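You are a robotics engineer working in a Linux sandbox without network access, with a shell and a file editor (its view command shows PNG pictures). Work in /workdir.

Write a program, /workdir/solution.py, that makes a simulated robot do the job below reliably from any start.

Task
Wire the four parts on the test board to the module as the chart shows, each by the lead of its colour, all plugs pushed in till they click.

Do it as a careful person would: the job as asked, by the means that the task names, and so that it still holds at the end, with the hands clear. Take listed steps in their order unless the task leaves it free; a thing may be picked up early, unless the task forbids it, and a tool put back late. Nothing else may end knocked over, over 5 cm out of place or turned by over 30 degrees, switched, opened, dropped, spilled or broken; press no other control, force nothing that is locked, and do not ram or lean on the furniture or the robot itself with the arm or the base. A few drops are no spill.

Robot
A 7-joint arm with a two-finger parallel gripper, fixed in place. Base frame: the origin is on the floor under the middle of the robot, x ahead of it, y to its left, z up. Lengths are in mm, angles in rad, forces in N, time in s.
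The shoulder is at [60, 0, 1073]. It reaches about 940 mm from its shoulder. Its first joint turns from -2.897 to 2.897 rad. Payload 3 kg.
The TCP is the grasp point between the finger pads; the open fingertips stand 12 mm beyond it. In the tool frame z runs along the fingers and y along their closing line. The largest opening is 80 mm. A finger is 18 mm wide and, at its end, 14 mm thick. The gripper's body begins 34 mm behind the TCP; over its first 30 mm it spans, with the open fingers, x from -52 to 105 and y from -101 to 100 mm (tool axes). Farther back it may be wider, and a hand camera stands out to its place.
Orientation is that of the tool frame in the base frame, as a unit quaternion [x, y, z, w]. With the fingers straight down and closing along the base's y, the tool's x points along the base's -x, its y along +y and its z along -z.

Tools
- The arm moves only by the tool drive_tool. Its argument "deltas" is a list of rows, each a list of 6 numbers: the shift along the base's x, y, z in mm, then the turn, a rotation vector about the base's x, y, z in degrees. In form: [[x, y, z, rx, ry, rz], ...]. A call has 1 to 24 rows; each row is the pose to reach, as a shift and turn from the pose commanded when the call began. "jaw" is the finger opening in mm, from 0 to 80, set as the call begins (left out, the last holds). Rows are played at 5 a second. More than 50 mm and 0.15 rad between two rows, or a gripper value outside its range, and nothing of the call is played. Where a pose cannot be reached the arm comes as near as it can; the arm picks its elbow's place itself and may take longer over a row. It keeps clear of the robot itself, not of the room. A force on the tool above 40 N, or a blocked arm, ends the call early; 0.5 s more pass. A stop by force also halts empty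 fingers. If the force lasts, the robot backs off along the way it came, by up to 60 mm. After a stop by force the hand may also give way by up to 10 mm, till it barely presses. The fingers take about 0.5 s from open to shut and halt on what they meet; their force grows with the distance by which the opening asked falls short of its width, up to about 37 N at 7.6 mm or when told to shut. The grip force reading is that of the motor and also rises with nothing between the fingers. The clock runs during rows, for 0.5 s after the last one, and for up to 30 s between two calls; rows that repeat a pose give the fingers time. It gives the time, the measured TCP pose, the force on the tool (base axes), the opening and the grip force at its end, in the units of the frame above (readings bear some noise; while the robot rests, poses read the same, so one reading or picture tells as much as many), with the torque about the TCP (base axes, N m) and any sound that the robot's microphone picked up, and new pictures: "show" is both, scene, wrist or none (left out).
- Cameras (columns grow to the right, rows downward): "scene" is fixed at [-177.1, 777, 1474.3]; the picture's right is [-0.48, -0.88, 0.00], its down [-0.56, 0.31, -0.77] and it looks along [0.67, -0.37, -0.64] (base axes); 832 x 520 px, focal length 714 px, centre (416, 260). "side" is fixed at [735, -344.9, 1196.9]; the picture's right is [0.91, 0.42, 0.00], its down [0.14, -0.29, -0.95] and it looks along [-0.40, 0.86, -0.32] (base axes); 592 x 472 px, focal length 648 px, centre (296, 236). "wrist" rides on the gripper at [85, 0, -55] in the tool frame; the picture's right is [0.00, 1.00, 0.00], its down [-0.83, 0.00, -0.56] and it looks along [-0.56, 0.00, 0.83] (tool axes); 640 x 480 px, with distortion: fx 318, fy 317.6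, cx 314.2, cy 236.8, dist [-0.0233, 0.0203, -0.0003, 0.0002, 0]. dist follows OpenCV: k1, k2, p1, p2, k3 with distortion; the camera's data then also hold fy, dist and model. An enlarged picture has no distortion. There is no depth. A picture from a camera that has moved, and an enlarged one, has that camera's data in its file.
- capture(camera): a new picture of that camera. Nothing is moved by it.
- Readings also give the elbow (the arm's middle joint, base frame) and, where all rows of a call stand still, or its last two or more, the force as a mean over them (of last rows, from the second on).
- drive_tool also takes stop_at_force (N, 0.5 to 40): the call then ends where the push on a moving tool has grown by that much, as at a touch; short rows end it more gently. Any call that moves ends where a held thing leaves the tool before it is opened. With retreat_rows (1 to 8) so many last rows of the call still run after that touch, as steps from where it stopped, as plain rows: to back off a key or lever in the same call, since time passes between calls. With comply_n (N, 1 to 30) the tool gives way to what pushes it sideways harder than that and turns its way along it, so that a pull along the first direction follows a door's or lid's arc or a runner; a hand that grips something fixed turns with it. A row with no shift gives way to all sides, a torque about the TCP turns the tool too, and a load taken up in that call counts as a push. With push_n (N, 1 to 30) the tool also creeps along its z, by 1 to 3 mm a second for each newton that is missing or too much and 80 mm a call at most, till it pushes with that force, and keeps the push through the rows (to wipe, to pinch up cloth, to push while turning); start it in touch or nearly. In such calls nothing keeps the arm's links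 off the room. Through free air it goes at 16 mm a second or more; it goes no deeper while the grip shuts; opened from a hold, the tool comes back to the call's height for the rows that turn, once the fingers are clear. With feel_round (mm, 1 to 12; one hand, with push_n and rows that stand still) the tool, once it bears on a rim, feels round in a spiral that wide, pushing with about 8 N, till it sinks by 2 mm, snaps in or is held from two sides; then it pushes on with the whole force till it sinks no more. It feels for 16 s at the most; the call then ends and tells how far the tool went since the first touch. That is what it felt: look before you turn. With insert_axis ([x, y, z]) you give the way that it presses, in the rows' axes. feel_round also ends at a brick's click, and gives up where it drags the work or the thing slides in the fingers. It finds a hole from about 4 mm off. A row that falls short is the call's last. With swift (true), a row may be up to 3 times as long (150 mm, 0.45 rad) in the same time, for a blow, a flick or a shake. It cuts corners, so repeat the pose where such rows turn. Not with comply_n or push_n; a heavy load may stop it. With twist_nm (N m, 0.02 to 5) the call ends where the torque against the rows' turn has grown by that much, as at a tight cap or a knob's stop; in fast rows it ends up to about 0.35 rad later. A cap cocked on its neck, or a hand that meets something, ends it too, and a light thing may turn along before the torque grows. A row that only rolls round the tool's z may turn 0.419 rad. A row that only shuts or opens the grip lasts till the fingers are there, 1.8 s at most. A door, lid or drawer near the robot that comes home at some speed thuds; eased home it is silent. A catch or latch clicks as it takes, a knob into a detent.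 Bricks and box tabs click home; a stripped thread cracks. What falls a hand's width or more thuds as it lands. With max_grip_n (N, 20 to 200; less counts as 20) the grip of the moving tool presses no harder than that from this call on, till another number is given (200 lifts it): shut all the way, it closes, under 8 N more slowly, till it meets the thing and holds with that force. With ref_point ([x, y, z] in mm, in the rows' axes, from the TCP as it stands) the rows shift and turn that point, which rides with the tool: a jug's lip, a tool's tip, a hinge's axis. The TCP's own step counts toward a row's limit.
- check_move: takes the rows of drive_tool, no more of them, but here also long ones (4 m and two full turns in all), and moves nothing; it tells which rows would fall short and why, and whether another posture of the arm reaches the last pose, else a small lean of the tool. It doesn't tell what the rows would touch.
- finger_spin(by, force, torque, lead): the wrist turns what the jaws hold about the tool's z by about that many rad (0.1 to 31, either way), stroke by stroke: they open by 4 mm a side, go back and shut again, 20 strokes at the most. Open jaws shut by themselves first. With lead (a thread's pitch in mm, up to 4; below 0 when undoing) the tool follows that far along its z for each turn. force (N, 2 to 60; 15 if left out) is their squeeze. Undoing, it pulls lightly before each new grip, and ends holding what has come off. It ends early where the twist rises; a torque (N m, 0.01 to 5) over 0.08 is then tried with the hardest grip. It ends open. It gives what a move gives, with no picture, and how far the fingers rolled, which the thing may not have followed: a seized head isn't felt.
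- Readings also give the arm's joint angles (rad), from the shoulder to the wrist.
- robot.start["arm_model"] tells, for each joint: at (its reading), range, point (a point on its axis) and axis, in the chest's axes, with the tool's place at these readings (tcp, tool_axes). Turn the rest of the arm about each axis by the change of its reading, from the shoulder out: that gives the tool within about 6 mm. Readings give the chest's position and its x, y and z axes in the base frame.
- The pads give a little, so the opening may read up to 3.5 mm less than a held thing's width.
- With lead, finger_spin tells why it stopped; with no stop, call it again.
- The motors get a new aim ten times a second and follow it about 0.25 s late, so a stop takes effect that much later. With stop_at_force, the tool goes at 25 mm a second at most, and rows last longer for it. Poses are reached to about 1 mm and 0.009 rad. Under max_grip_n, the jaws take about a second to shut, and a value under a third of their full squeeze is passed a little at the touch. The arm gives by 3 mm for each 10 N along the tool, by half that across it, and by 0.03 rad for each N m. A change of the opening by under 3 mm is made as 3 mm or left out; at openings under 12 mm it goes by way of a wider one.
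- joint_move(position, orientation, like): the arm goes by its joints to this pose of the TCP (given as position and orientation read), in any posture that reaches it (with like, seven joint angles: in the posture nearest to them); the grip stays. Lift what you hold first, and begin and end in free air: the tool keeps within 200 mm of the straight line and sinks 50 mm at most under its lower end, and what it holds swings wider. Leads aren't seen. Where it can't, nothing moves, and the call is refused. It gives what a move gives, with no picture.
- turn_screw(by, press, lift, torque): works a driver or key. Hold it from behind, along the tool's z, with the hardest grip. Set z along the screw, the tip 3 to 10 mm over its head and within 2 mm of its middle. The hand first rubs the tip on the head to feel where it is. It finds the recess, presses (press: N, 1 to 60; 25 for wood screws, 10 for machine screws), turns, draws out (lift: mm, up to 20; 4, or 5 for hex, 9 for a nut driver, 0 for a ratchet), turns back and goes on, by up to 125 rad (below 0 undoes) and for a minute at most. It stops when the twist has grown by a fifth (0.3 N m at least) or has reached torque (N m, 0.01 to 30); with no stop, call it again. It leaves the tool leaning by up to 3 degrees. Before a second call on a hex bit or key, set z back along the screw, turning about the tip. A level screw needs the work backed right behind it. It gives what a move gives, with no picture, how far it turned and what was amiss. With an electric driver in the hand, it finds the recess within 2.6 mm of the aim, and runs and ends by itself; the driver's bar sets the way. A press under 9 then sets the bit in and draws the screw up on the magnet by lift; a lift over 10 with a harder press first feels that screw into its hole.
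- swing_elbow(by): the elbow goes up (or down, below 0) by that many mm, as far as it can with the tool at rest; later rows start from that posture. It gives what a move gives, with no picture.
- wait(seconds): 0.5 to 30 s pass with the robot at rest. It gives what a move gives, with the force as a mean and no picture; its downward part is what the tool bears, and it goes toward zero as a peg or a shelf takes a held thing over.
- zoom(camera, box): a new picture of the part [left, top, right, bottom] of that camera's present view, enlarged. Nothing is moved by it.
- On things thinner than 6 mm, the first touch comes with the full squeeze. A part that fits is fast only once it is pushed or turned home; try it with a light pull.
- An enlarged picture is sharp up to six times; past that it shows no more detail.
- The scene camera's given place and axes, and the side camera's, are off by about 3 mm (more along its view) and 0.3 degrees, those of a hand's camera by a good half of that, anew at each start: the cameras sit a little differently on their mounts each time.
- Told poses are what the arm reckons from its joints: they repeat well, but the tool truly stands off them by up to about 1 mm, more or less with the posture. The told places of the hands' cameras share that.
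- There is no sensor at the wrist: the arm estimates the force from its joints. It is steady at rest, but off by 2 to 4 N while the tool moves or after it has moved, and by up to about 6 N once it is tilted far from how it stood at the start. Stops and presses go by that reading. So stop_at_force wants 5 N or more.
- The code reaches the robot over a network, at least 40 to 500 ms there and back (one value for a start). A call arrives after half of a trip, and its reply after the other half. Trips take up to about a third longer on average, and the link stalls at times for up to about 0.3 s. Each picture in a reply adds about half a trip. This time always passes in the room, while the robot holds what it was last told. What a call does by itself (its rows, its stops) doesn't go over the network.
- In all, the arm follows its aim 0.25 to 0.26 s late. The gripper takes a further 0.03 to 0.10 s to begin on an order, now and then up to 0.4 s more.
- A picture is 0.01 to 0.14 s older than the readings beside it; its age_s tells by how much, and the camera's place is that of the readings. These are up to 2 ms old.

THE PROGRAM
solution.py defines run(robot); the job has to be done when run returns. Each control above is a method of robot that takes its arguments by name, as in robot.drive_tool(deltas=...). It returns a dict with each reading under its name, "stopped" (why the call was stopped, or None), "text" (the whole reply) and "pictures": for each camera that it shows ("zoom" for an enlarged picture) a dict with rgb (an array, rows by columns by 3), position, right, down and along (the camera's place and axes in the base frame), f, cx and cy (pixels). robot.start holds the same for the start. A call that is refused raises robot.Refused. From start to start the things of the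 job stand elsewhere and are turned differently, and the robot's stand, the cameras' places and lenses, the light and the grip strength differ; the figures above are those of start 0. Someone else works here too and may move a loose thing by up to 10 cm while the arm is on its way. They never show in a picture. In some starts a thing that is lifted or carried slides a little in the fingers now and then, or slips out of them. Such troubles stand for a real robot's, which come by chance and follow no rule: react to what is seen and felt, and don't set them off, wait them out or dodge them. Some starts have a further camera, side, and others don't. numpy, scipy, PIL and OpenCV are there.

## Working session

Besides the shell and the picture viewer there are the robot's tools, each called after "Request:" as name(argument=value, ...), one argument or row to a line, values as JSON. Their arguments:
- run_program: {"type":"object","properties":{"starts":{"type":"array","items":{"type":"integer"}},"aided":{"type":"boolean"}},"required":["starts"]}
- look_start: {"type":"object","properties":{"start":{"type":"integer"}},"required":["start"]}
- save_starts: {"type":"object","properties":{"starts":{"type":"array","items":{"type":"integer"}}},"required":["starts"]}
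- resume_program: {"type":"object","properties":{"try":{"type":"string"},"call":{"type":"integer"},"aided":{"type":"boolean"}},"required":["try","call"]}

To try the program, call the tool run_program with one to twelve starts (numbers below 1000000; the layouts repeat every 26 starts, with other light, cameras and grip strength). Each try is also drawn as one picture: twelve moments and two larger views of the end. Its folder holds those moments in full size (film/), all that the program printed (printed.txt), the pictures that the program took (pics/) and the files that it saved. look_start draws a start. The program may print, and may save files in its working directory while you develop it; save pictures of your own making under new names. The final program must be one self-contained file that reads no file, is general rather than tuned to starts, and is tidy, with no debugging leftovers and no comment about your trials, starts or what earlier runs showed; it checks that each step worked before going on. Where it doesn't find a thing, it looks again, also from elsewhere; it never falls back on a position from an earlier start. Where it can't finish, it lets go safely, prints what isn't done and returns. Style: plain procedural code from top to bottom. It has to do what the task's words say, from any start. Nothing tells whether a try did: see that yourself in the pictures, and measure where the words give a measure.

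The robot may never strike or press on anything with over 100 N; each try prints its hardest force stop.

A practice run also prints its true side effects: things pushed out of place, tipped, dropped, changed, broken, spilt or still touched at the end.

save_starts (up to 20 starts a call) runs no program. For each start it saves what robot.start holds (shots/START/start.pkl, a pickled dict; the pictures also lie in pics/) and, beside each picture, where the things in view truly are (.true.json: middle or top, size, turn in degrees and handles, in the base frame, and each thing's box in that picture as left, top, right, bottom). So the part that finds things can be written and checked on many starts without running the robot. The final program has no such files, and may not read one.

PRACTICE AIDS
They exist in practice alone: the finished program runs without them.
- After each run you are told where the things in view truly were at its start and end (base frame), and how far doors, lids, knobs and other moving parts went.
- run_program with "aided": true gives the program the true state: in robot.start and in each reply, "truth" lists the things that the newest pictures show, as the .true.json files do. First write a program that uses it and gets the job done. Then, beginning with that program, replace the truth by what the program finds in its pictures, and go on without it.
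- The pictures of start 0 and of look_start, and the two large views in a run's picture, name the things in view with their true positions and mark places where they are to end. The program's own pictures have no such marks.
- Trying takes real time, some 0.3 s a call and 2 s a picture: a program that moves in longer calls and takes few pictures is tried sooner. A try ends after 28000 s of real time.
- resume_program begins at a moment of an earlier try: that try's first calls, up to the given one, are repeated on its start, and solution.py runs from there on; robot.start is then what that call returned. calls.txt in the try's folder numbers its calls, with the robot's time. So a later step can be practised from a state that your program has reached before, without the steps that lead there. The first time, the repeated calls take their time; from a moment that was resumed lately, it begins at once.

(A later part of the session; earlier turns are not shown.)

Request:
run_program(
  starts=[130,131,132,133,134,135,136,137,138,139,140,141],
)

```text
start 130: the program ran to its end; ended at 358 s after 201 calls; force stops 0; side effects: none; picture: runs/057_start130/film.png
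truly, at the start (base frame, mm): red lead middle [307.0, 546.0, 744.0]; red plug middle [410.0, 511.0, 747.0], turned -122.0 degrees; red plug middle [384.0, 469.0, 747.0], turned -122.0 degrees; blue lead middle [472.0, 282.0, 744.0]; blue plug middle [377.0, 336.0, 747.0], turned 71.0 degrees; blue plug middle [363.0, 288.0, 747.0], turned 74.0 degrees; yellow lead middle [243.0, 509.0, 744.0]; yellow plug middle [317.0, 429.0, 747.0], turned -152.0 degrees; yellow plug middle [273.0, 404.0, 747.0], turned -150.0 degrees; green lead middle [532.0, 302.0, 743.0]; green plug middle [490.0, 402.0, 747.0], turned 35.0 degrees; green plug middle [449.0, 372.0, 747.0], turned 38.0 degrees
truly, at the end (base frame, mm): red lead middle [312.0, 579.0, 763.0]; red plug middle [291.0, 723.0, 782.0], turned -45.0 degrees; red plug middle [456.0, 558.0, 782.0], turned -45.0 degrees; blue lead middle [428.0, 507.0, 781.0]; blue plug middle [516.0, 498.0, 782.0], turned -44.0 degrees; blue plug middle [362.0, 651.0, 782.0], turned -42.0 degrees; yellow lead middle [438.0, 457.0, 761.0]; yellow plug middle [427.0, 587.0, 782.0], turned -44.0 degrees; yellow plug middle [581.0, 433.0, 782.0], turned -46.0 degrees; green lead middle [524.0, 415.0, 777.0]; green plug middle [651.0, 362.0, 782.0], turned -47.0 degrees; green plug middle [486.0, 528.0, 782.0], turned 135.0 degrees; wiring chart middle [593.0, 806.0, 873.0], turned -37.0 degrees
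Done: all plugs are in their sockets.

start 131: the program ran to its end; ended at 340 s after 201 calls; force stops 0; side effects: none; picture: runs/057_start131/film.png
truly, at the start (base frame, mm): red lead middle [246.0, 537.0, 744.0]; red plug middle [355.0, 537.0, 747.0], turned -104.0 degrees; red plug middle [344.0, 489.0, 747.0], turned -103.0 degrees; blue lead middle [447.0, 274.0, 743.0]; blue plug middle [356.0, 334.0, 747.0], turned 69.0 degrees; blue plug middle [338.0, 288.0, 747.0], turned 69.0 degrees; yellow lead middle [228.0, 517.0, 745.0]; yellow plug middle [295.0, 431.0, 747.0], turned -153.0 degrees; yellow plug middle [251.0, 411.0, 747.0], turned -155.0 degrees; green lead middle [574.0, 326.0, 743.0]; green plug middle [484.0, 392.0, 747.0], turned 75.0 degrees; green plug middle [471.0, 343.0, 747.0], turned 75.0 degrees
truly, at the end (base frame, mm): red lead middle [348.0, 544.0, 762.0]; red plug middle [327.0, 687.0, 782.0], turned -44.0 degrees; red plug middle [492.0, 522.0, 782.0], turned -45.0 degrees; blue lead middle [412.0, 473.0, 768.0]; blue plug middle [552.0, 462.0, 782.0], turned -45.0 degrees; blue plug middle [397.0, 617.0, 782.0], turned -45.0 degrees; yellow lead middle [505.0, 440.0, 766.0]; yellow plug middle [462.0, 552.0, 782.0], turned -45.0 degrees; yellow plug middle [617.0, 397.0, 782.0], turned -45.0 degrees; green lead middle [557.0, 351.0, 770.0]; green plug middle [687.0, 327.0, 782.0], turned -46.0 degrees; green plug middle [522.0, 492.0, 782.0], turned 136.0 degrees; wiring chart middle [737.0, 645.0, 873.0], turned -55.0 degrees
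Done: all plugs are in their sockets.

start 132: the program ran to its end; ended at 371 s after 212 calls; force stops 0; side effects: none; picture: runs/057_start132/film.png
truly, at the start (base frame, mm): red lead middle [387.0, 535.0, 743.0]; red plug middle [483.0, 483.0, 747.0], turned -130.0 degrees; red plug middle [450.0, 445.0, 747.0], turned -132.0 degrees; blue lead middle [481.0, 220.0, 743.0]; blue plug middle [482.0, 329.0, 747.0], turned 13.0 degrees; blue plug middle [433.0, 318.0, 747.0], turned 13.0 degrees; yellow lead middle [299.0, 606.0, 744.0]; yellow plug middle [331.0, 508.0, 747.0], turned -177.0 degrees; yellow plug middle [303.0, 494.0, 747.0], turned -167.0 degrees; green lead middle [623.0, 262.0, 743.0]; green plug middle [598.0, 368.0, 747.0], turned 27.0 degrees; green plug middle [553.0, 346.0, 747.0], turned 27.0 degrees
truly, at the end (base frame, mm): red lead middle [417.0, 545.0, 763.0]; red plug middle [398.0, 687.0, 782.0], turned -44.0 degrees; red plug middle [563.0, 522.0, 782.0], turned -45.0 degrees; blue lead middle [481.0, 475.0, 764.0]; blue plug middle [622.0, 462.0, 782.0], turned -46.0 degrees; blue plug middle [468.0, 616.0, 782.0], turned -45.0 degrees; yellow lead middle [572.0, 422.0, 768.0]; yellow plug middle [533.0, 552.0, 782.0], turned -45.0 degrees; yellow plug middle [687.0, 397.0, 782.0], turned -45.0 degrees; green lead middle [613.0, 349.0, 762.0]; green plug middle [757.0, 326.0, 782.0], turned -47.0 degrees; green plug middle [593.0, 492.0, 782.0], turned -45.0 degrees; wiring chart middle [779.0, 651.0, 873.0], turned -43.0 degrees
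Trying again: the fingers did not get down to the plug
Done: all plugs are in their sockets.

start 133: the program ran to its end; ended at 340 s after 224 calls; force stops 0; side effects: none; picture: runs/057_start133/film.png
truly, at the start (base frame, mm): red lead middle [386.0, 554.0, 743.0]; red plug middle [488.0, 515.0, 747.0], turned -124.0 degrees; red plug middle [460.0, 474.0, 747.0], turned -124.0 degrees; blue lead middle [586.0, 169.0, 743.0]; blue plug middle [539.0, 267.0, 747.0], turned 39.0 degrees; blue plug middle [500.0, 236.0, 747.0], turned 39.0 degrees; yellow lead middle [337.0, 427.0, 743.0]; yellow plug middle [431.0, 371.0, 747.0], turned -134.0 degrees; yellow plug middle [396.0, 335.0, 747.0], turned -134.0 degrees; green lead middle [652.0, 292.0, 743.0]; green plug middle [599.0, 387.0, 747.0], turned 43.0 degrees; green plug middle [562.0, 353.0, 747.0], turned 43.0 degrees
truly, at the end (base frame, mm): red lead middle [452.0, 510.0, 761.0]; red plug middle [432.0, 652.0, 782.0], turned -44.0 degrees; red plug middle [598.0, 487.0, 782.0], turned -45.0 degrees; blue lead middle [519.0, 439.0, 765.0]; blue plug middle [658.0, 427.0, 782.0], turned -45.0 degrees; blue plug middle [503.0, 581.0, 782.0], turned -45.0 degrees; yellow lead middle [581.0, 375.0, 766.0]; yellow plug middle [568.0, 516.0, 782.0], turned -45.0 degrees; yellow plug middle [723.0, 362.0, 782.0], turned -45.0 degrees; green lead middle [661.0, 313.0, 768.0]; green plug middle [793.0, 292.0, 782.0], turned -46.0 degrees; green plug middle [628.0, 457.0, 782.0], turned 135.0 degrees; wiring chart middle [763.0, 719.0, 873.0], turned -42.0 degrees
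Trying again: the fingers did not close on the plug's sides
Trying again: the fingers did not close on the plug's sides
Done: all plugs are in their sockets.

start 134: the program ran to its end; ended at 305 s after 196 calls; force stops 0; side effects: none; picture: runs/057_start134/film.png
truly, at the start (base frame, mm): red lead middle [347.0, 544.0, 744.0]; red plug middle [433.0, 477.0, 747.0], turned -141.0 degrees; red plug middle [394.0, 445.0, 747.0], turned -142.0 degrees; blue lead middle [569.0, 180.0, 743.0]; blue plug middle [492.0, 258.0, 747.0], turned 58.0 degrees; blue plug middle [465.0, 215.0, 747.0], turned 58.0 degrees; yellow lead middle [363.0, 461.0, 743.0]; yellow plug middle [445.0, 389.0, 747.0], turned -147.0 degrees; yellow plug middle [404.0, 360.0, 747.0], turned -145.0 degrees; green lead middle [603.0, 280.0, 743.0]; green plug middle [534.0, 364.0, 747.0], turned 53.0 degrees; green plug middle [504.0, 324.0, 747.0], turned 53.0 degrees
truly, at the end (base frame, mm): red lead middle [383.0, 524.0, 768.0]; red plug middle [362.0, 652.0, 782.0], turned -44.0 degrees; red plug middle [527.0, 487.0, 782.0], turned 135.0 degrees; blue lead middle [445.0, 440.0, 765.0]; blue plug middle [587.0, 427.0, 782.0], turned -46.0 degrees; blue plug middle [432.0, 581.0, 782.0], turned -45.0 degrees; yellow lead middle [509.0, 378.0, 764.0]; yellow plug middle [497.0, 516.0, 782.0], turned -45.0 degrees; yellow plug middle [652.0, 362.0, 782.0], turned -45.0 degrees; green lead middle [599.0, 314.0, 768.0]; green plug middle [722.0, 292.0, 782.0], turned -46.0 degrees; green plug middle [557.0, 457.0, 782.0], turned -44.0 degrees
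Done: all plugs are in their sockets.

start 135: the program ran to its end; ended at 334 s after 197 calls; force stops 0; side effects: none; picture: runs/057_start135/film.png
truly, at the start (base frame, mm): red lead middle [354.0, 525.0, 743.0]; red plug middle [448.0, 469.0, 747.0], turned -135.0 degrees; red plug middle [413.0, 433.0, 747.0], turned -135.0 degrees; blue lead middle [458.0, 197.0, 743.0]; blue plug middle [417.0, 298.0, 747.0], turned 35.0 degrees; blue plug middle [376.0, 269.0, 747.0], turned 35.0 degrees; yellow lead middle [236.0, 464.0, 743.0]; yellow plug middle [334.0, 417.0, 747.0], turned -129.0 degrees; yellow plug middle [303.0, 378.0, 747.0], turned -129.0 degrees; green lead middle [563.0, 314.0, 743.0]; green plug middle [515.0, 412.0, 747.0], turned 40.0 degrees; green plug middle [476.0, 380.0, 747.0], turned 40.0 degrees
truly, at the end (base frame, mm): red lead middle [346.0, 558.0, 767.0]; red plug middle [326.0, 687.0, 782.0], turned -44.0 degrees; red plug middle [492.0, 522.0, 782.0], turned 135.0 degrees; blue lead middle [411.0, 473.0, 770.0]; blue plug middle [551.0, 463.0, 782.0], turned -45.0 degrees; blue plug middle [397.0, 617.0, 782.0], turned -45.0 degrees; yellow lead middle [473.0, 413.0, 769.0]; yellow plug middle [462.0, 552.0, 782.0], turned -45.0 degrees; yellow plug middle [616.0, 398.0, 782.0], turned -45.0 degrees; green lead middle [553.0, 349.0, 768.0]; green plug middle [685.0, 327.0, 783.0], turned -50.0 degrees; green plug middle [522.0, 492.0, 782.0], turned 135.0 degrees; wiring chart middle [694.0, 714.0, 873.0], turned -48.0 degrees
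Done: all plugs are in their sockets.

start 136: the program ran to its end; ended at 330 s after 197 calls; force stops 0; side effects: none; picture: runs/057_start136/film.png
truly, at the start (base frame, mm): red lead middle [340.0, 559.0, 743.0]; red plug middle [431.0, 498.0, 747.0], turned -137.0 degrees; red plug middle [394.0, 464.0, 747.0], turned -137.0 degrees; blue lead middle [586.0, 168.0, 743.0]; blue plug middle [504.0, 239.0, 747.0], turned 62.0 degrees; blue plug middle [480.0, 196.0, 747.0], turned 62.0 degrees; yellow lead middle [338.0, 420.0, 743.0]; yellow plug middle [407.0, 336.0, 747.0], turned -154.0 degrees; yellow plug middle [363.0, 314.0, 747.0], turned -154.0 degrees; green lead middle [610.0, 282.0, 743.0]; green plug middle [549.0, 373.0, 747.0], turned 47.0 degrees; green plug middle [515.0, 336.0, 747.0], turned 47.0 degrees
truly, at the end (base frame, mm): red lead middle [380.0, 514.0, 763.0]; red plug middle [362.0, 652.0, 782.0], turned -45.0 degrees; red plug middle [527.0, 487.0, 782.0], turned -46.0 degrees; blue lead middle [448.0, 438.0, 765.0]; blue plug middle [587.0, 427.0, 782.0], turned -45.0 degrees; blue plug middle [432.0, 581.0, 782.0], turned -45.0 degrees; yellow lead middle [510.0, 375.0, 767.0]; yellow plug middle [498.0, 516.0, 782.0], turned -44.0 degrees; yellow plug middle [652.0, 362.0, 782.0], turned -45.0 degrees; green lead middle [590.0, 313.0, 768.0]; green plug middle [722.0, 292.0, 782.0], turned -46.0 degrees; green plug middle [557.0, 457.0, 782.0], turned 136.0 degrees; wiring chart middle [736.0, 597.0, 873.0], turned -45.0 degrees
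Done: all plugs are in their sockets.

start 137: the program ran to its end; ended at 266 s after 194 calls; force stops 0; side effects: none; picture: runs/057_start137/film.png
truly, at the start (base frame, mm): red lead middle [322.0, 600.0, 743.0]; red plug middle [416.0, 544.0, 747.0], turned -134.0 degrees; red plug middle [382.0, 508.0, 747.0], turned -134.0 degrees; blue lead middle [434.0, 255.0, 743.0]; blue plug middle [437.0, 364.0, 747.0], turned 11.0 degrees; blue plug middle [388.0, 355.0, 747.0], turned 11.0 degrees; yellow lead middle [267.0, 506.0, 743.0]; yellow plug middle [351.0, 437.0, 747.0], turned -143.0 degrees; yellow plug middle [312.0, 407.0, 747.0], turned -143.0 degrees; green lead middle [573.0, 388.0, 743.0]; green plug middle [514.0, 480.0, 747.0], turned 46.0 degrees; green plug middle [479.0, 444.0, 747.0], turned 46.0 degrees
truly, at the end (base frame, mm): red lead middle [347.0, 623.0, 769.0]; red plug middle [327.0, 758.0, 782.0], turned -44.0 degrees; red plug middle [492.0, 593.0, 782.0], turned 135.0 degrees; blue lead middle [412.0, 544.0, 768.0]; blue plug middle [552.0, 533.0, 782.0], turned -45.0 degrees; blue plug middle [397.0, 687.0, 782.0], turned -45.0 degrees; yellow lead middle [473.0, 483.0, 771.0]; yellow plug middle [462.0, 622.0, 782.0], turned -45.0 degrees; yellow plug middle [617.0, 468.0, 782.0], turned -45.0 degrees; green lead middle [555.0, 419.0, 768.0]; green plug middle [687.0, 397.0, 782.0], turned -46.0 degrees; green plug middle [522.0, 563.0, 782.0], turned 135.0 degrees; wiring chart middle [743.0, 738.0, 873.0], turned -51.0 degrees
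Done: all plugs are in their sockets.

start 138: the program ran to its end; ended at 451 s after 262 calls; force stops 0; side effects: none; picture: runs/057_start138/film.png
truly, at the start (base frame, mm): red lead middle [313.0, 557.0, 744.0]; red plug middle [420.0, 536.0, 747.0], turned -116.0 degrees; red plug middle [400.0, 490.0, 747.0], turned -114.0 degrees; blue lead middle [523.0, 266.0, 743.0]; blue plug middle [460.0, 355.0, 747.0], turned 48.0 degrees; blue plug middle [427.0, 318.0, 747.0], turned 48.0 degrees; yellow lead middle [290.0, 567.0, 745.0]; yellow plug middle [345.0, 472.0, 747.0], turned -158.0 degrees; yellow plug middle [298.0, 460.0, 747.0], turned -161.0 degrees; green lead middle [613.0, 341.0, 743.0]; green plug middle [562.0, 438.0, 747.0], turned 41.0 degrees; green plug middle [524.0, 405.0, 747.0], turned 41.0 degrees
truly, at the end (base frame, mm): red lead middle [467.0, 550.0, 777.0]; red plug middle [398.0, 687.0, 782.0], turned -42.0 degrees; red plug middle [563.0, 522.0, 782.0], turned -45.0 degrees; blue lead middle [503.0, 472.0, 764.0]; blue plug middle [622.0, 462.0, 782.0], turned -45.0 degrees; blue plug middle [468.0, 617.0, 782.0], turned -45.0 degrees; yellow lead middle [559.0, 457.0, 778.0]; yellow plug middle [533.0, 551.0, 782.0], turned -44.0 degrees; yellow plug middle [687.0, 397.0, 782.0], turned 134.0 degrees; green lead middle [643.0, 357.0, 763.0]; green plug middle [758.0, 327.0, 782.0], turned -45.0 degrees; green plug middle [593.0, 492.0, 782.0], turned -44.0 degrees; wiring chart middle [805.0, 653.0, 873.0], turned -55.0 degrees
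Trying again: the fingers did not close on the plug's sides
Trying again: the fingers did not get down to the plug
Trying again: the fingers did not get down to the plug
Trying again: the plug was lost or held back on the way
Done: all plugs are in their sockets.

start 139: the program ran to its end; ended at 326 s after 210 calls; force stops 0; side effects: none; picture: runs/057_start139/film.png
truly, at the start (base frame, mm): red lead middle [252.0, 575.0, 743.0]; red plug middle [355.0, 539.0, 747.0], turned -122.0 degrees; red plug middle [328.0, 497.0, 747.0], turned -122.0 degrees; blue lead middle [507.0, 301.0, 743.0]; blue plug middle [405.0, 338.0, 747.0], turned 83.0 degrees; blue plug middle [399.0, 288.0, 747.0], turned 83.0 degrees; yellow lead middle [247.0, 461.0, 743.0]; yellow plug middle [351.0, 427.0, 747.0], turned -121.0 degrees; yellow plug middle [325.0, 384.0, 747.0], turned -121.0 degrees; green lead middle [483.0, 417.0, 743.0]; green plug middle [419.0, 505.0, 747.0], turned 49.0 degrees; green plug middle [387.0, 467.0, 747.0], turned 49.0 degrees
truly, at the end (base frame, mm): red lead middle [312.0, 579.0, 761.0]; red plug middle [291.0, 722.0, 782.0], turned -44.0 degrees; red plug middle [456.0, 557.0, 782.0], turned -45.0 degrees; blue lead middle [376.0, 509.0, 766.0]; blue plug middle [516.0, 498.0, 782.0], turned -45.0 degrees; blue plug middle [362.0, 652.0, 782.0], turned -45.0 degrees; yellow lead middle [439.0, 447.0, 762.0]; yellow plug middle [427.0, 587.0, 782.0], turned -45.0 degrees; yellow plug middle [580.0, 433.0, 782.0], turned -46.0 degrees; green lead middle [536.0, 390.0, 763.0]; green plug middle [652.0, 362.0, 782.0], turned -43.0 degrees; green plug middle [486.0, 528.0, 782.0], turned 135.0 degrees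; wiring chart middle [707.0, 715.0, 873.0], turned -42.0 degrees
Trying again: the fingers did not get down to the plug
Done: all plugs are in their sockets.

start 140: the program ran to its end; ended at 328 s after 195 calls; force stops 0; side effects: none; picture: runs/057_start140/film.png
truly, at the start (base frame, mm): red lead middle [281.0, 497.0, 743.0]; red plug middle [385.0, 463.0, 747.0], turned -121.0 degrees; red plug middle [359.0, 420.0, 747.0], turned -121.0 degrees; blue lead middle [457.0, 121.0, 743.0]; blue plug middle [427.0, 226.0, 747.0], turned 29.0 degrees; blue plug middle [383.0, 202.0, 747.0], turned 29.0 degrees; yellow lead middle [190.0, 437.0, 743.0]; yellow plug middle [297.0, 418.0, 747.0], turned -113.0 degrees; yellow plug middle [278.0, 372.0, 747.0], turned -113.0 degrees; green lead middle [503.0, 293.0, 743.0]; green plug middle [445.0, 385.0, 747.0], turned 46.0 degrees; green plug middle [410.0, 349.0, 747.0], turned 46.0 degrees
truly, at the end (base frame, mm): red lead middle [347.0, 474.0, 761.0]; red plug middle [326.0, 617.0, 782.0], turned -44.0 degrees; red plug middle [492.0, 451.0, 782.0], turned -45.0 degrees; blue lead middle [412.0, 402.0, 769.0]; blue plug middle [551.0, 392.0, 782.0], turned -45.0 degrees; blue plug middle [397.0, 546.0, 782.0], turned -45.0 degrees; yellow lead middle [476.0, 341.0, 762.0]; yellow plug middle [462.0, 481.0, 782.0], turned -45.0 degrees; yellow plug middle [617.0, 327.0, 782.0], turned -45.0 degrees; green lead middle [554.0, 277.0, 768.0]; green plug middle [687.0, 256.0, 782.0], turned -46.0 degrees; green plug middle [522.0, 422.0, 782.0], turned 135.0 degrees; wiring chart middle [597.0, 679.0, 873.0], turned -40.0 degrees
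Done: all plugs are in their sockets.

start 141: the program ran to its end; ended at 294 s after 198 calls; force stops 0; side effects: none; picture: runs/057_start141/film.png
truly, at the start (base frame, mm): red lead middle [342.0, 618.0, 743.0]; red plug middle [428.0, 551.0, 747.0], turned -141.0 degrees; red plug middle [389.0, 520.0, 747.0], turned -142.0 degrees; blue lead middle [498.0, 365.0, 743.0]; blue plug middle [406.0, 424.0, 747.0], turned 71.0 degrees; blue plug middle [390.0, 377.0, 747.0], turned 71.0 degrees; yellow lead middle [281.0, 554.0, 743.0]; yellow plug middle [365.0, 484.0, 747.0], turned -143.0 degrees; yellow plug middle [325.0, 454.0, 747.0], turned -143.0 degrees; green lead middle [580.0, 410.0, 743.0]; green plug middle [494.0, 483.0, 747.0], turned 74.0 degrees; green plug middle [480.0, 435.0, 747.0], turned 74.0 degrees
truly, at the end (base frame, mm): red lead middle [351.0, 647.0, 763.0]; red plug middle [327.0, 758.0, 782.0], turned -45.0 degrees; red plug middle [492.0, 593.0, 782.0], turned 135.0 degrees; blue lead middle [412.0, 544.0, 769.0]; blue plug middle [551.0, 533.0, 782.0], turned -45.0 degrees; blue plug middle [397.0, 687.0, 782.0], turned -45.0 degrees; yellow lead middle [474.0, 483.0, 766.0]; yellow plug middle [462.0, 622.0, 782.0], turned -45.0 degrees; yellow plug middle [616.0, 468.0, 782.0], turned -45.0 degrees; green lead middle [559.0, 425.0, 769.0]; green plug middle [687.0, 397.0, 782.0], turned -45.0 degrees; green plug middle [522.0, 563.0, 782.0], turned 135.0 degrees; wiring chart middle [670.0, 762.0, 873.0], turned -46.0 degrees
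Done: all plugs are in their sockets.
```

View /workdir/runs/057_start138/film.png

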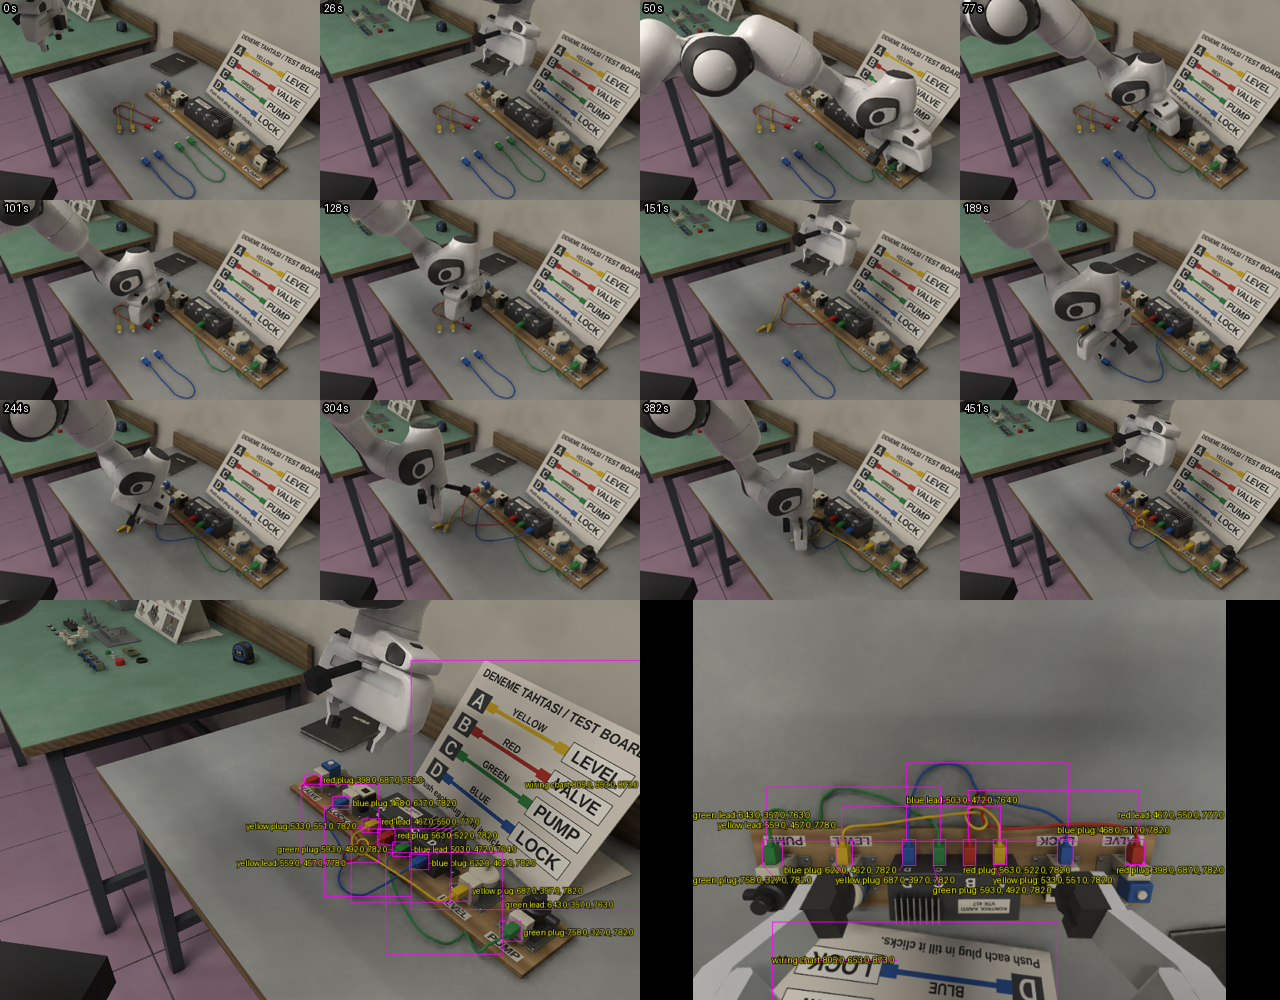

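Request:
run_program(
  starts=[142,143,144,145,146,147,148,149,150,151,152,153],
)

```text
start 142: the program ran to its end; ended at 327 s after 212 calls; force stops 0; side effects: none; picture: runs/058_start142/film.png
truly, at the start (base frame, mm): red lead middle [281.0, 610.0, 743.0]; red plug middle [386.0, 578.0, 747.0], turned -120.0 degrees; red plug middle [361.0, 535.0, 747.0], turned -120.0 degrees; blue lead middle [529.0, 323.0, 744.0]; blue plug middle [443.0, 389.0, 747.0], turned 67.0 degrees; blue plug middle [421.0, 343.0, 747.0], turned 66.0 degrees; yellow lead middle [189.0, 522.0, 743.0]; yellow plug middle [296.0, 496.0, 747.0], turned -117.0 degrees; yellow plug middle [273.0, 452.0, 747.0], turned -117.0 degrees; green lead middle [497.0, 401.0, 743.0]; green plug middle [466.0, 505.0, 747.0], turned 30.0 degrees; green plug middle [423.0, 480.0, 747.0], turned 30.0 degrees
truly, at the end (base frame, mm): red lead middle [348.0, 615.0, 761.0]; red plug middle [327.0, 758.0, 782.0], turned -44.0 degrees; red plug middle [492.0, 593.0, 782.0], turned -45.0 degrees; blue lead middle [411.0, 547.0, 762.0]; blue plug middle [551.0, 533.0, 782.0], turned -45.0 degrees; blue plug middle [397.0, 687.0, 782.0], turned -45.0 degrees; yellow lead middle [475.0, 481.0, 766.0]; yellow plug middle [462.0, 622.0, 782.0], turned -44.0 degrees; yellow plug middle [617.0, 468.0, 782.0], turned -45.0 degrees; green lead middle [545.0, 418.0, 762.0]; green plug middle [687.0, 397.0, 782.0], turned -46.0 degrees; green plug middle [522.0, 563.0, 782.0], turned -45.0 degrees; wiring chart middle [781.0, 678.0, 873.0], turned -54.0 degrees
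Done: all plugs are in their sockets.

start 143: the program ran to its end; ended at 275 s after 193 calls; force stops 0; side effects: none; picture: runs/058_start143/film.png
truly, at the start (base frame, mm): red lead middle [393.0, 590.0, 743.0]; red plug middle [474.0, 517.0, 747.0], turned -145.0 degrees; red plug middle [433.0, 488.0, 747.0], turned -145.0 degrees; blue lead middle [635.0, 236.0, 743.0]; blue plug middle [556.0, 311.0, 747.0], turned 59.0 degrees; blue plug middle [531.0, 268.0, 747.0], turned 59.0 degrees; yellow lead middle [333.0, 431.0, 743.0]; yellow plug middle [419.0, 364.0, 747.0], turned -141.0 degrees; yellow plug middle [380.0, 333.0, 747.0], turned -141.0 degrees; green lead middle [577.0, 361.0, 743.0]; green plug middle [517.0, 450.0, 747.0], turned 44.0 degrees; green plug middle [480.0, 415.0, 747.0], turned 44.0 degrees
truly, at the end (base frame, mm): red lead middle [427.0, 571.0, 766.0]; red plug middle [398.0, 687.0, 782.0], turned -43.0 degrees; red plug middle [563.0, 522.0, 782.0], turned -45.0 degrees; blue lead middle [484.0, 473.0, 765.0]; blue plug middle [622.0, 462.0, 782.0], turned -45.0 degrees; blue plug middle [468.0, 617.0, 782.0], turned -45.0 degrees; yellow lead middle [545.0, 410.0, 767.0]; yellow plug middle [533.0, 551.0, 782.0], turned -45.0 degrees; yellow plug middle [687.0, 397.0, 782.0], turned -45.0 degrees; green lead middle [627.0, 347.0, 768.0]; green plug middle [758.0, 327.0, 782.0], turned -46.0 degrees; green plug middle [593.0, 492.0, 782.0], turned 136.0 degrees; wiring chart middle [806.0, 636.0, 873.0], turned -42.0 degrees
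Done: all plugs are in their sockets.

start 144: the program ran to its end; ended at 389 s after 239 calls; force stops 0; side effects: none; picture: runs/058_start144/film.png
truly, at the start (base frame, mm): red lead middle [260.0, 649.0, 743.0]; red plug middle [342.0, 577.0, 747.0], turned -145.0 degrees; red plug middle [301.0, 548.0, 747.0], turned -145.0 degrees; blue lead middle [450.0, 270.0, 743.0]; blue plug middle [368.0, 342.0, 747.0], turned 62.0 degrees; blue plug middle [345.0, 298.0, 747.0], turned 62.0 degrees; yellow lead middle [171.0, 582.0, 743.0]; yellow plug middle [253.0, 510.0, 747.0], turned -145.0 degrees; yellow plug middle [212.0, 481.0, 747.0], turned -145.0 degrees; green lead middle [440.0, 413.0, 743.0]; green plug middle [402.0, 515.0, 747.0], turned 34.0 degrees; green plug middle [360.0, 487.0, 747.0], turned 34.0 degrees
truly, at the end (base frame, mm): red lead middle [316.0, 584.0, 762.0]; red plug middle [292.0, 722.0, 782.0], turned -42.0 degrees; red plug middle [456.0, 557.0, 781.0], turned -45.0 degrees; blue lead middle [375.0, 511.0, 763.0]; blue plug middle [516.0, 498.0, 782.0], turned -45.0 degrees; blue plug middle [362.0, 652.0, 782.0], turned -45.0 degrees; yellow lead middle [441.0, 446.0, 761.0]; yellow plug middle [427.0, 587.0, 782.0], turned -45.0 degrees; yellow plug middle [581.0, 433.0, 782.0], turned -45.0 degrees; green lead middle [509.0, 383.0, 761.0]; green plug middle [652.0, 362.0, 782.0], turned -46.0 degrees; green plug middle [487.0, 527.0, 782.0], turned -45.0 degrees
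Trying again: the plug was lost or held back on the way
Done: all plugs are in their sockets.

start 145: the program ran to its end; ended at 306 s after 197 calls; force stops 0; side effects: none; picture: runs/058_start145/film.png
truly, at the start (base frame, mm): red lead middle [276.0, 556.0, 743.0]; red plug middle [367.0, 490.0, 747.0], turned -147.0 degrees; red plug middle [324.0, 463.0, 747.0], turned -147.0 degrees; blue lead middle [485.0, 191.0, 743.0]; blue plug middle [406.0, 265.0, 747.0], turned 59.0 degrees; blue plug middle [381.0, 223.0, 747.0], turned 61.0 degrees; yellow lead middle [221.0, 354.0, 743.0]; yellow plug middle [330.0, 354.0, 747.0], turned -104.0 degrees; yellow plug middle [318.0, 305.0, 747.0], turned -104.0 degrees; green lead middle [505.0, 278.0, 743.0]; green plug middle [441.0, 363.0, 747.0], turned 46.0 degrees; green plug middle [408.0, 328.0, 747.0], turned 52.0 degrees
truly, at the end (base frame, mm): red lead middle [352.0, 472.0, 761.0]; red plug middle [327.0, 616.0, 781.0], turned -44.0 degrees; red plug middle [492.0, 451.0, 782.0], turned -45.0 degrees; blue lead middle [413.0, 401.0, 770.0]; blue plug middle [552.0, 392.0, 782.0], turned -45.0 degrees; blue plug middle [397.0, 546.0, 782.0], turned -45.0 degrees; yellow lead middle [476.0, 340.0, 762.0]; yellow plug middle [463.0, 481.0, 782.0], turned -45.0 degrees; yellow plug middle [617.0, 327.0, 782.0], turned -46.0 degrees; green lead middle [552.0, 276.0, 768.0]; green plug middle [687.0, 256.0, 782.0], turned -45.0 degrees; green plug middle [522.0, 421.0, 782.0], turned 137.0 degrees; wiring chart middle [642.0, 658.0, 873.0], turned -54.0 degrees
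Done: all plugs are in their sockets.

start 146: the program ran to its end; ended at 276 s after 195 calls; force stops 0; side effects: none; picture: runs/058_start146/film.png
truly, at the start (base frame, mm): red lead middle [413.0, 561.0, 743.0]; red plug middle [487.0, 480.0, 747.0], turned -151.0 degrees; red plug middle [443.0, 455.0, 747.0], turned -151.0 degrees; blue lead middle [567.0, 260.0, 743.0]; blue plug middle [483.0, 330.0, 747.0], turned 63.0 degrees; blue plug middle [461.0, 286.0, 747.0], turned 63.0 degrees; yellow lead middle [289.0, 376.0, 743.0]; yellow plug middle [398.0, 373.0, 747.0], turned -105.0 degrees; yellow plug middle [385.0, 324.0, 747.0], turned -105.0 degrees; green lead middle [628.0, 351.0, 743.0]; green plug middle [558.0, 435.0, 747.0], turned 53.0 degrees; green plug middle [528.0, 395.0, 747.0], turned 53.0 degrees
truly, at the end (base frame, mm): red lead middle [460.0, 533.0, 768.0]; red plug middle [433.0, 652.0, 782.0], turned -44.0 degrees; red plug middle [598.0, 486.0, 782.0], turned -45.0 degrees; blue lead middle [519.0, 437.0, 764.0]; blue plug middle [658.0, 427.0, 782.0], turned -45.0 degrees; blue plug middle [504.0, 580.0, 782.0], turned -42.0 degrees; yellow lead middle [581.0, 375.0, 766.0]; yellow plug middle [569.0, 516.0, 782.0], turned -45.0 degrees; yellow plug middle [723.0, 362.0, 782.0], turned -45.0 degrees; green lead middle [677.0, 322.0, 763.0]; green plug middle [793.0, 291.0, 782.0], turned -45.0 degrees; green plug middle [628.0, 456.0, 782.0], turned 136.0 degrees; wiring chart middle [867.0, 591.0, 873.0], turned -43.0 degrees
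Done: all plugs are in their sockets.

start 147: the program ran to its end; ended at 356 s after 200 calls; force stops 0; side effects: none; picture: runs/058_start147/film.png
truly, at the start (base frame, mm): red lead middle [279.0, 513.0, 743.0]; red plug middle [362.0, 442.0, 747.0], turned -144.0 degrees; red plug middle [321.0, 413.0, 747.0], turned -144.0 degrees; blue lead middle [475.0, 237.0, 745.0]; blue plug middle [391.0, 304.0, 747.0], turned 64.0 degrees; blue plug middle [366.0, 260.0, 747.0], turned 64.0 degrees; yellow lead middle [210.0, 416.0, 743.0]; yellow plug middle [304.0, 361.0, 747.0], turned -134.0 degrees; yellow plug middle [269.0, 325.0, 747.0], turned -134.0 degrees; green lead middle [518.0, 271.0, 743.0]; green plug middle [475.0, 372.0, 747.0], turned 36.0 degrees; green plug middle [436.0, 341.0, 747.0], turned 37.0 degrees
truly, at the end (base frame, mm): red lead middle [346.0, 479.0, 769.0]; red plug middle [326.0, 617.0, 782.0], turned -44.0 degrees; red plug middle [490.0, 451.0, 783.0], turned 132.0 degrees; blue lead middle [411.0, 403.0, 769.0]; blue plug middle [551.0, 392.0, 782.0], turned -45.0 degrees; blue plug middle [397.0, 546.0, 782.0], turned -45.0 degrees; yellow lead middle [472.0, 342.0, 772.0]; yellow plug middle [462.0, 481.0, 782.0], turned -45.0 degrees; yellow plug middle [617.0, 327.0, 782.0], turned -45.0 degrees; green lead middle [554.0, 276.0, 765.0]; green plug middle [687.0, 256.0, 782.0], turned -45.0 degrees; green plug middle [522.0, 421.0, 782.0], turned 135.0 degrees; wiring chart middle [597.0, 696.0, 873.0], turned -42.0 degrees
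Done: all plugs are in their sockets.

start 148: the program ran to its end; ended at 279 s after 195 calls; force stops 0; side effects: none; picture: runs/058_start148/film.png
truly, at the start (base frame, mm): red lead middle [317.0, 524.0, 745.0]; red plug middle [418.0, 496.0, 747.0], turned -111.0 degrees; red plug middle [400.0, 449.0, 747.0], turned -111.0 degrees; blue lead middle [479.0, 238.0, 743.0]; blue plug middle [397.0, 310.0, 747.0], turned 61.0 degrees; blue plug middle [373.0, 266.0, 747.0], turned 61.0 degrees; yellow lead middle [244.0, 542.0, 743.0]; yellow plug middle [323.0, 466.0, 747.0], turned -147.0 degrees; yellow plug middle [280.0, 439.0, 747.0], turned -147.0 degrees; green lead middle [571.0, 306.0, 743.0]; green plug middle [524.0, 405.0, 747.0], turned 39.0 degrees; green plug middle [485.0, 373.0, 747.0], turned 39.0 degrees
truly, at the end (base frame, mm): red lead middle [345.0, 547.0, 761.0]; red plug middle [327.0, 687.0, 782.0], turned -44.0 degrees; red plug middle [492.0, 522.0, 782.0], turned -45.0 degrees; blue lead middle [412.0, 473.0, 770.0]; blue plug middle [552.0, 462.0, 782.0], turned -45.0 degrees; blue plug middle [397.0, 617.0, 782.0], turned -45.0 degrees; yellow lead middle [475.0, 411.0, 763.0]; yellow plug middle [462.0, 551.0, 782.0], turned -44.0 degrees; yellow plug middle [617.0, 397.0, 782.0], turned -45.0 degrees; green lead middle [553.0, 348.0, 768.0]; green plug middle [687.0, 327.0, 782.0], turned -46.0 degrees; green plug middle [522.0, 492.0, 782.0], turned 135.0 degrees; wiring chart middle [737.0, 631.0, 873.0], turned -50.0 degrees
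Done: all plugs are in their sockets.

start 149: the program ran to its end; ended at 269 s after 193 calls; force stops 0; side effects: none; picture: runs/058_start149/film.png
truly, at the start (base frame, mm): red lead middle [314.0, 671.0, 743.0]; red plug middle [392.0, 595.0, 747.0], turned -147.0 degrees; red plug middle [350.0, 568.0, 747.0], turned -147.0 degrees; blue lead middle [485.0, 368.0, 743.0]; blue plug middle [413.0, 450.0, 747.0], turned 52.0 degrees; blue plug middle [384.0, 408.0, 747.0], turned 54.0 degrees; yellow lead middle [245.0, 586.0, 743.0]; yellow plug middle [325.0, 512.0, 747.0], turned -146.0 degrees; yellow plug middle [284.0, 484.0, 747.0], turned -146.0 degrees; green lead middle [515.0, 381.0, 745.0]; green plug middle [499.0, 487.0, 747.0], turned 20.0 degrees; green plug middle [452.0, 472.0, 747.0], turned 24.0 degrees
truly, at the end (base frame, mm): red lead middle [354.0, 639.0, 768.0]; red plug middle [327.0, 758.0, 782.0], turned -44.0 degrees; red plug middle [492.0, 593.0, 782.0], turned -45.0 degrees; blue lead middle [411.0, 547.0, 762.0]; blue plug middle [551.0, 533.0, 782.0], turned -45.0 degrees; blue plug middle [397.0, 687.0, 782.0], turned -45.0 degrees; yellow lead middle [475.0, 481.0, 763.0]; yellow plug middle [463.0, 622.0, 782.0], turned -45.0 degrees; yellow plug middle [617.0, 468.0, 782.0], turned -45.0 degrees; green lead middle [545.0, 418.0, 761.0]; green plug middle [687.0, 397.0, 782.0], turned -45.0 degrees; green plug middle [522.0, 563.0, 782.0], turned -45.0 degrees; wiring chart middle [621.0, 801.0, 873.0], turned -41.0 degrees
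Done: all plugs are in their sockets.

start 150: the program ran to its end; ended at 286 s after 193 calls; force stops 0; side effects: none; picture: runs/058_start150/film.png
truly, at the start (base frame, mm): red lead middle [373.0, 521.0, 743.0]; red plug middle [455.0, 449.0, 747.0], turned -144.0 degrees; red plug middle [415.0, 420.0, 747.0], turned -144.0 degrees; blue lead middle [557.0, 169.0, 743.0]; blue plug middle [488.0, 253.0, 747.0], turned 52.0 degrees; blue plug middle [457.0, 214.0, 747.0], turned 52.0 degrees; yellow lead middle [404.0, 396.0, 743.0]; yellow plug middle [506.0, 392.0, 747.0], turned -160.0 degrees; yellow plug middle [459.0, 375.0, 747.0], turned -160.0 degrees; green lead middle [640.0, 263.0, 743.0]; green plug middle [574.0, 354.0, 747.0], turned 57.0 degrees; green plug middle [547.0, 312.0, 747.0], turned 57.0 degrees
truly, at the end (base frame, mm): red lead middle [417.0, 476.0, 763.0]; red plug middle [397.0, 617.0, 782.0], turned -44.0 degrees; red plug middle [563.0, 451.0, 782.0], turned -45.0 degrees; blue lead middle [481.0, 405.0, 763.0]; blue plug middle [622.0, 392.0, 782.0], turned -45.0 degrees; blue plug middle [468.0, 546.0, 782.0], turned -45.0 degrees; yellow lead middle [566.0, 333.0, 762.0]; yellow plug middle [533.0, 481.0, 782.0], turned -45.0 degrees; yellow plug middle [687.0, 327.0, 782.0], turned -46.0 degrees; green lead middle [640.0, 287.0, 765.0]; green plug middle [758.0, 256.0, 782.0], turned -46.0 degrees; green plug middle [593.0, 421.0, 782.0], turned -45.0 degrees; wiring chart middle [789.0, 607.0, 873.0], turned -40.0 degrees
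Done: all plugs are in their sockets.

start 151: the program ran to its end; ended at 309 s after 228 calls; force stops 1, the hardest at 40 N; side effects: none; picture: runs/058_start151/film.png
truly, at the start (base frame, mm): red lead middle [236.0, 561.0, 744.0]; red plug middle [338.0, 518.0, 747.0], turned -124.0 degrees; red plug middle [307.0, 478.0, 747.0], turned -127.0 degrees; blue lead middle [296.0, 221.0, 743.0]; blue plug middle [289.0, 330.0, 747.0], turned 16.0 degrees; blue plug middle [241.0, 316.0, 747.0], turned 16.0 degrees; yellow lead middle [203.0, 495.0, 744.0]; yellow plug middle [280.0, 419.0, 747.0], turned -146.0 degrees; yellow plug middle [239.0, 392.0, 747.0], turned -148.0 degrees; green lead middle [407.0, 337.0, 743.0]; green plug middle [396.0, 446.0, 747.0], turned 19.0 degrees; green plug middle [349.0, 429.0, 747.0], turned 19.0 degrees
truly, at the end (base frame, mm): red lead middle [294.0, 542.0, 770.0]; red plug middle [256.0, 687.0, 782.0], turned -44.0 degrees; red plug middle [421.0, 522.0, 782.0], turned -45.0 degrees; blue lead middle [339.0, 473.0, 777.0]; blue plug middle [481.0, 462.0, 782.0], turned -45.0 degrees; blue plug middle [327.0, 617.0, 782.0], turned -45.0 degrees; yellow lead middle [396.0, 443.0, 774.0]; yellow plug middle [392.0, 551.0, 782.0], turned -44.0 degrees; yellow plug middle [546.0, 398.0, 782.0], turned -47.0 degrees; green lead middle [473.0, 348.0, 762.0]; green plug middle [617.0, 327.0, 782.0], turned -45.0 degrees; green plug middle [451.0, 492.0, 782.0], turned -45.0 degrees; wiring chart middle [597.0, 746.0, 873.0], turned -48.0 degrees
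Trying again: the fingers did not get down to the plug
Trying again: the plug was lost or held back on the way
Done: all plugs are in their sockets.

start 152: the program ran to its end; ended at 308 s after 196 calls; force stops 0; side effects: none; picture: runs/058_start152/film.png
truly, at the start (base frame, mm): red lead middle [374.0, 608.0, 743.0]; red plug middle [463.0, 545.0, 747.0], turned -139.0 degrees; red plug middle [426.0, 512.0, 747.0], turned -139.0 degrees; blue lead middle [537.0, 262.0, 743.0]; blue plug middle [465.0, 344.0, 747.0], turned 54.0 degrees; blue plug middle [436.0, 303.0, 747.0], turned 54.0 degrees; yellow lead middle [341.0, 467.0, 743.0]; yellow plug middle [416.0, 387.0, 747.0], turned -150.0 degrees; yellow plug middle [372.0, 362.0, 747.0], turned -150.0 degrees; green lead middle [613.0, 351.0, 743.0]; green plug middle [533.0, 428.0, 747.0], turned 67.0 degrees; green plug middle [514.0, 382.0, 747.0], turned 67.0 degrees
truly, at the end (base frame, mm): red lead middle [395.0, 610.0, 764.0]; red plug middle [362.0, 723.0, 782.0], turned -45.0 degrees; red plug middle [527.0, 557.0, 782.0], turned -45.0 degrees; blue lead middle [446.0, 511.0, 762.0]; blue plug middle [587.0, 498.0, 782.0], turned -45.0 degrees; blue plug middle [433.0, 652.0, 782.0], turned -45.0 degrees; yellow lead middle [511.0, 446.0, 763.0]; yellow plug middle [498.0, 587.0, 782.0], turned -44.0 degrees; yellow plug middle [652.0, 433.0, 782.0], turned -45.0 degrees; green lead middle [604.0, 391.0, 765.0]; green plug middle [723.0, 362.0, 782.0], turned -45.0 degrees; green plug middle [557.0, 528.0, 782.0], turned -45.0 degrees; wiring chart middle [758.0, 686.0, 873.0], turned -38.0 degrees
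Done: all plugs are in their sockets.

start 153: the program ran to its end; ended at 291 s after 203 calls; force stops 0; side effects: none; picture: runs/058_start153/film.png
truly, at the start (base frame, mm): red lead middle [445.0, 558.0, 748.0]; red plug middle [518.0, 476.0, 747.0], turned -156.0 degrees; red plug middle [472.0, 456.0, 747.0], turned -156.0 degrees; blue lead middle [586.0, 232.0, 743.0]; blue plug middle [507.0, 307.0, 747.0], turned 60.0 degrees; blue plug middle [481.0, 264.0, 747.0], turned 60.0 degrees; yellow lead middle [321.0, 547.0, 743.0]; yellow plug middle [385.0, 459.0, 747.0], turned -157.0 degrees; yellow plug middle [339.0, 439.0, 747.0], turned -157.0 degrees; green lead middle [642.0, 295.0, 743.0]; green plug middle [573.0, 380.0, 747.0], turned 53.0 degrees; green plug middle [542.0, 340.0, 747.0], turned 53.0 degrees
truly, at the end (base frame, mm): red lead middle [420.0, 562.0, 767.0]; red plug middle [397.0, 687.0, 782.0], turned -45.0 degrees; red plug middle [563.0, 522.0, 782.0], turned 135.0 degrees; blue lead middle [482.0, 473.0, 769.0]; blue plug middle [622.0, 462.0, 782.0], turned -45.0 degrees; blue plug middle [468.0, 617.0, 782.0], turned -45.0 degrees; yellow lead middle [544.0, 413.0, 767.0]; yellow plug middle [533.0, 551.0, 782.0], turned -45.0 degrees; yellow plug middle [687.0, 397.0, 782.0], turned -45.0 degrees; green lead middle [624.0, 348.0, 768.0]; green plug middle [758.0, 327.0, 782.0], turned -45.0 degrees; green plug middle [593.0, 492.0, 782.0], turned 135.0 degrees; wiring chart middle [719.0, 696.0, 873.0], turned -41.0 degrees
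Done: all plugs are in their sockets.
```

```bash
cd /workdir && ls runs/057_start135 runs/057_start135/pics | head -30; grep -c . runs/057_start135/calls.txt; sed -n 14,60p runs/057_start135/calls.txt | cut -c1-260
```

```text
runs/057_start135:
calls.txt
film
film.png
pics
printed.txt
solution.py

runs/057_start135/pics:
000_scene.json
000_scene.png
000_side.json
000_side.png
000_wrist.json
000_wrist.png
002_wrist.json
002_wrist.png
005_wrist.json
005_wrist.png
007_zoom.json
007_zoom.png
010_zoom.json
010_zoom.png
012_zoom.json
012_zoom.png
015_wrist.json
015_wrist.png
017_wrist.json
017_wrist.png
020_wrist.json
197
14 23.5 s capture
15 26.1 s drive_tool
16 26.4 s capture
17 30.6 s drive_tool
18 30.9 s zoom
19 32.7 s drive_tool
20 33.1 s zoom
21 34.1 s check_move
22 36.1 s drive_tool
23 38.7 s drive_tool
24 40.4 s drive_tool
25 42.4 s drive_tool
26 46.1 s drive_tool
27 46.4 s zoom
28 48.0 s drive_tool
29 50.1 s drive_tool
30 51.8 s drive_tool
31 53.5 s drive_tool
32 54.6 s drive_tool
33 56.7 s drive_tool
34 58.4 s drive_tool
35 61.4 s drive_tool
36 61.7 s capture
37 66.2 s drive_tool
38 66.5 s zoom
39 68.3 s drive_tool
40 68.6 s zoom
41 69.7 s check_move
42 71.1 s drive_tool
43 73.7 s drive_tool
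44 75.4 s drive_tool
45 77.2 s drive_tool
46 81.4 s drive_tool
47 81.7 s zoom
48 83.1 s drive_tool
49 85.4 s drive_tool
50 87.0 s drive_tool
51 88.7 s drive_tool
52 89.9 s drive_tool
53 91.5 s drive_tool
54 92.9 s drive_tool
55 95.3 s drive_tool
56 97.3 s joint_move
57 97.7 s capture
58 101.8 s drive_tool
59 102.2 s zoom
60 104.2 s drive_tool
```

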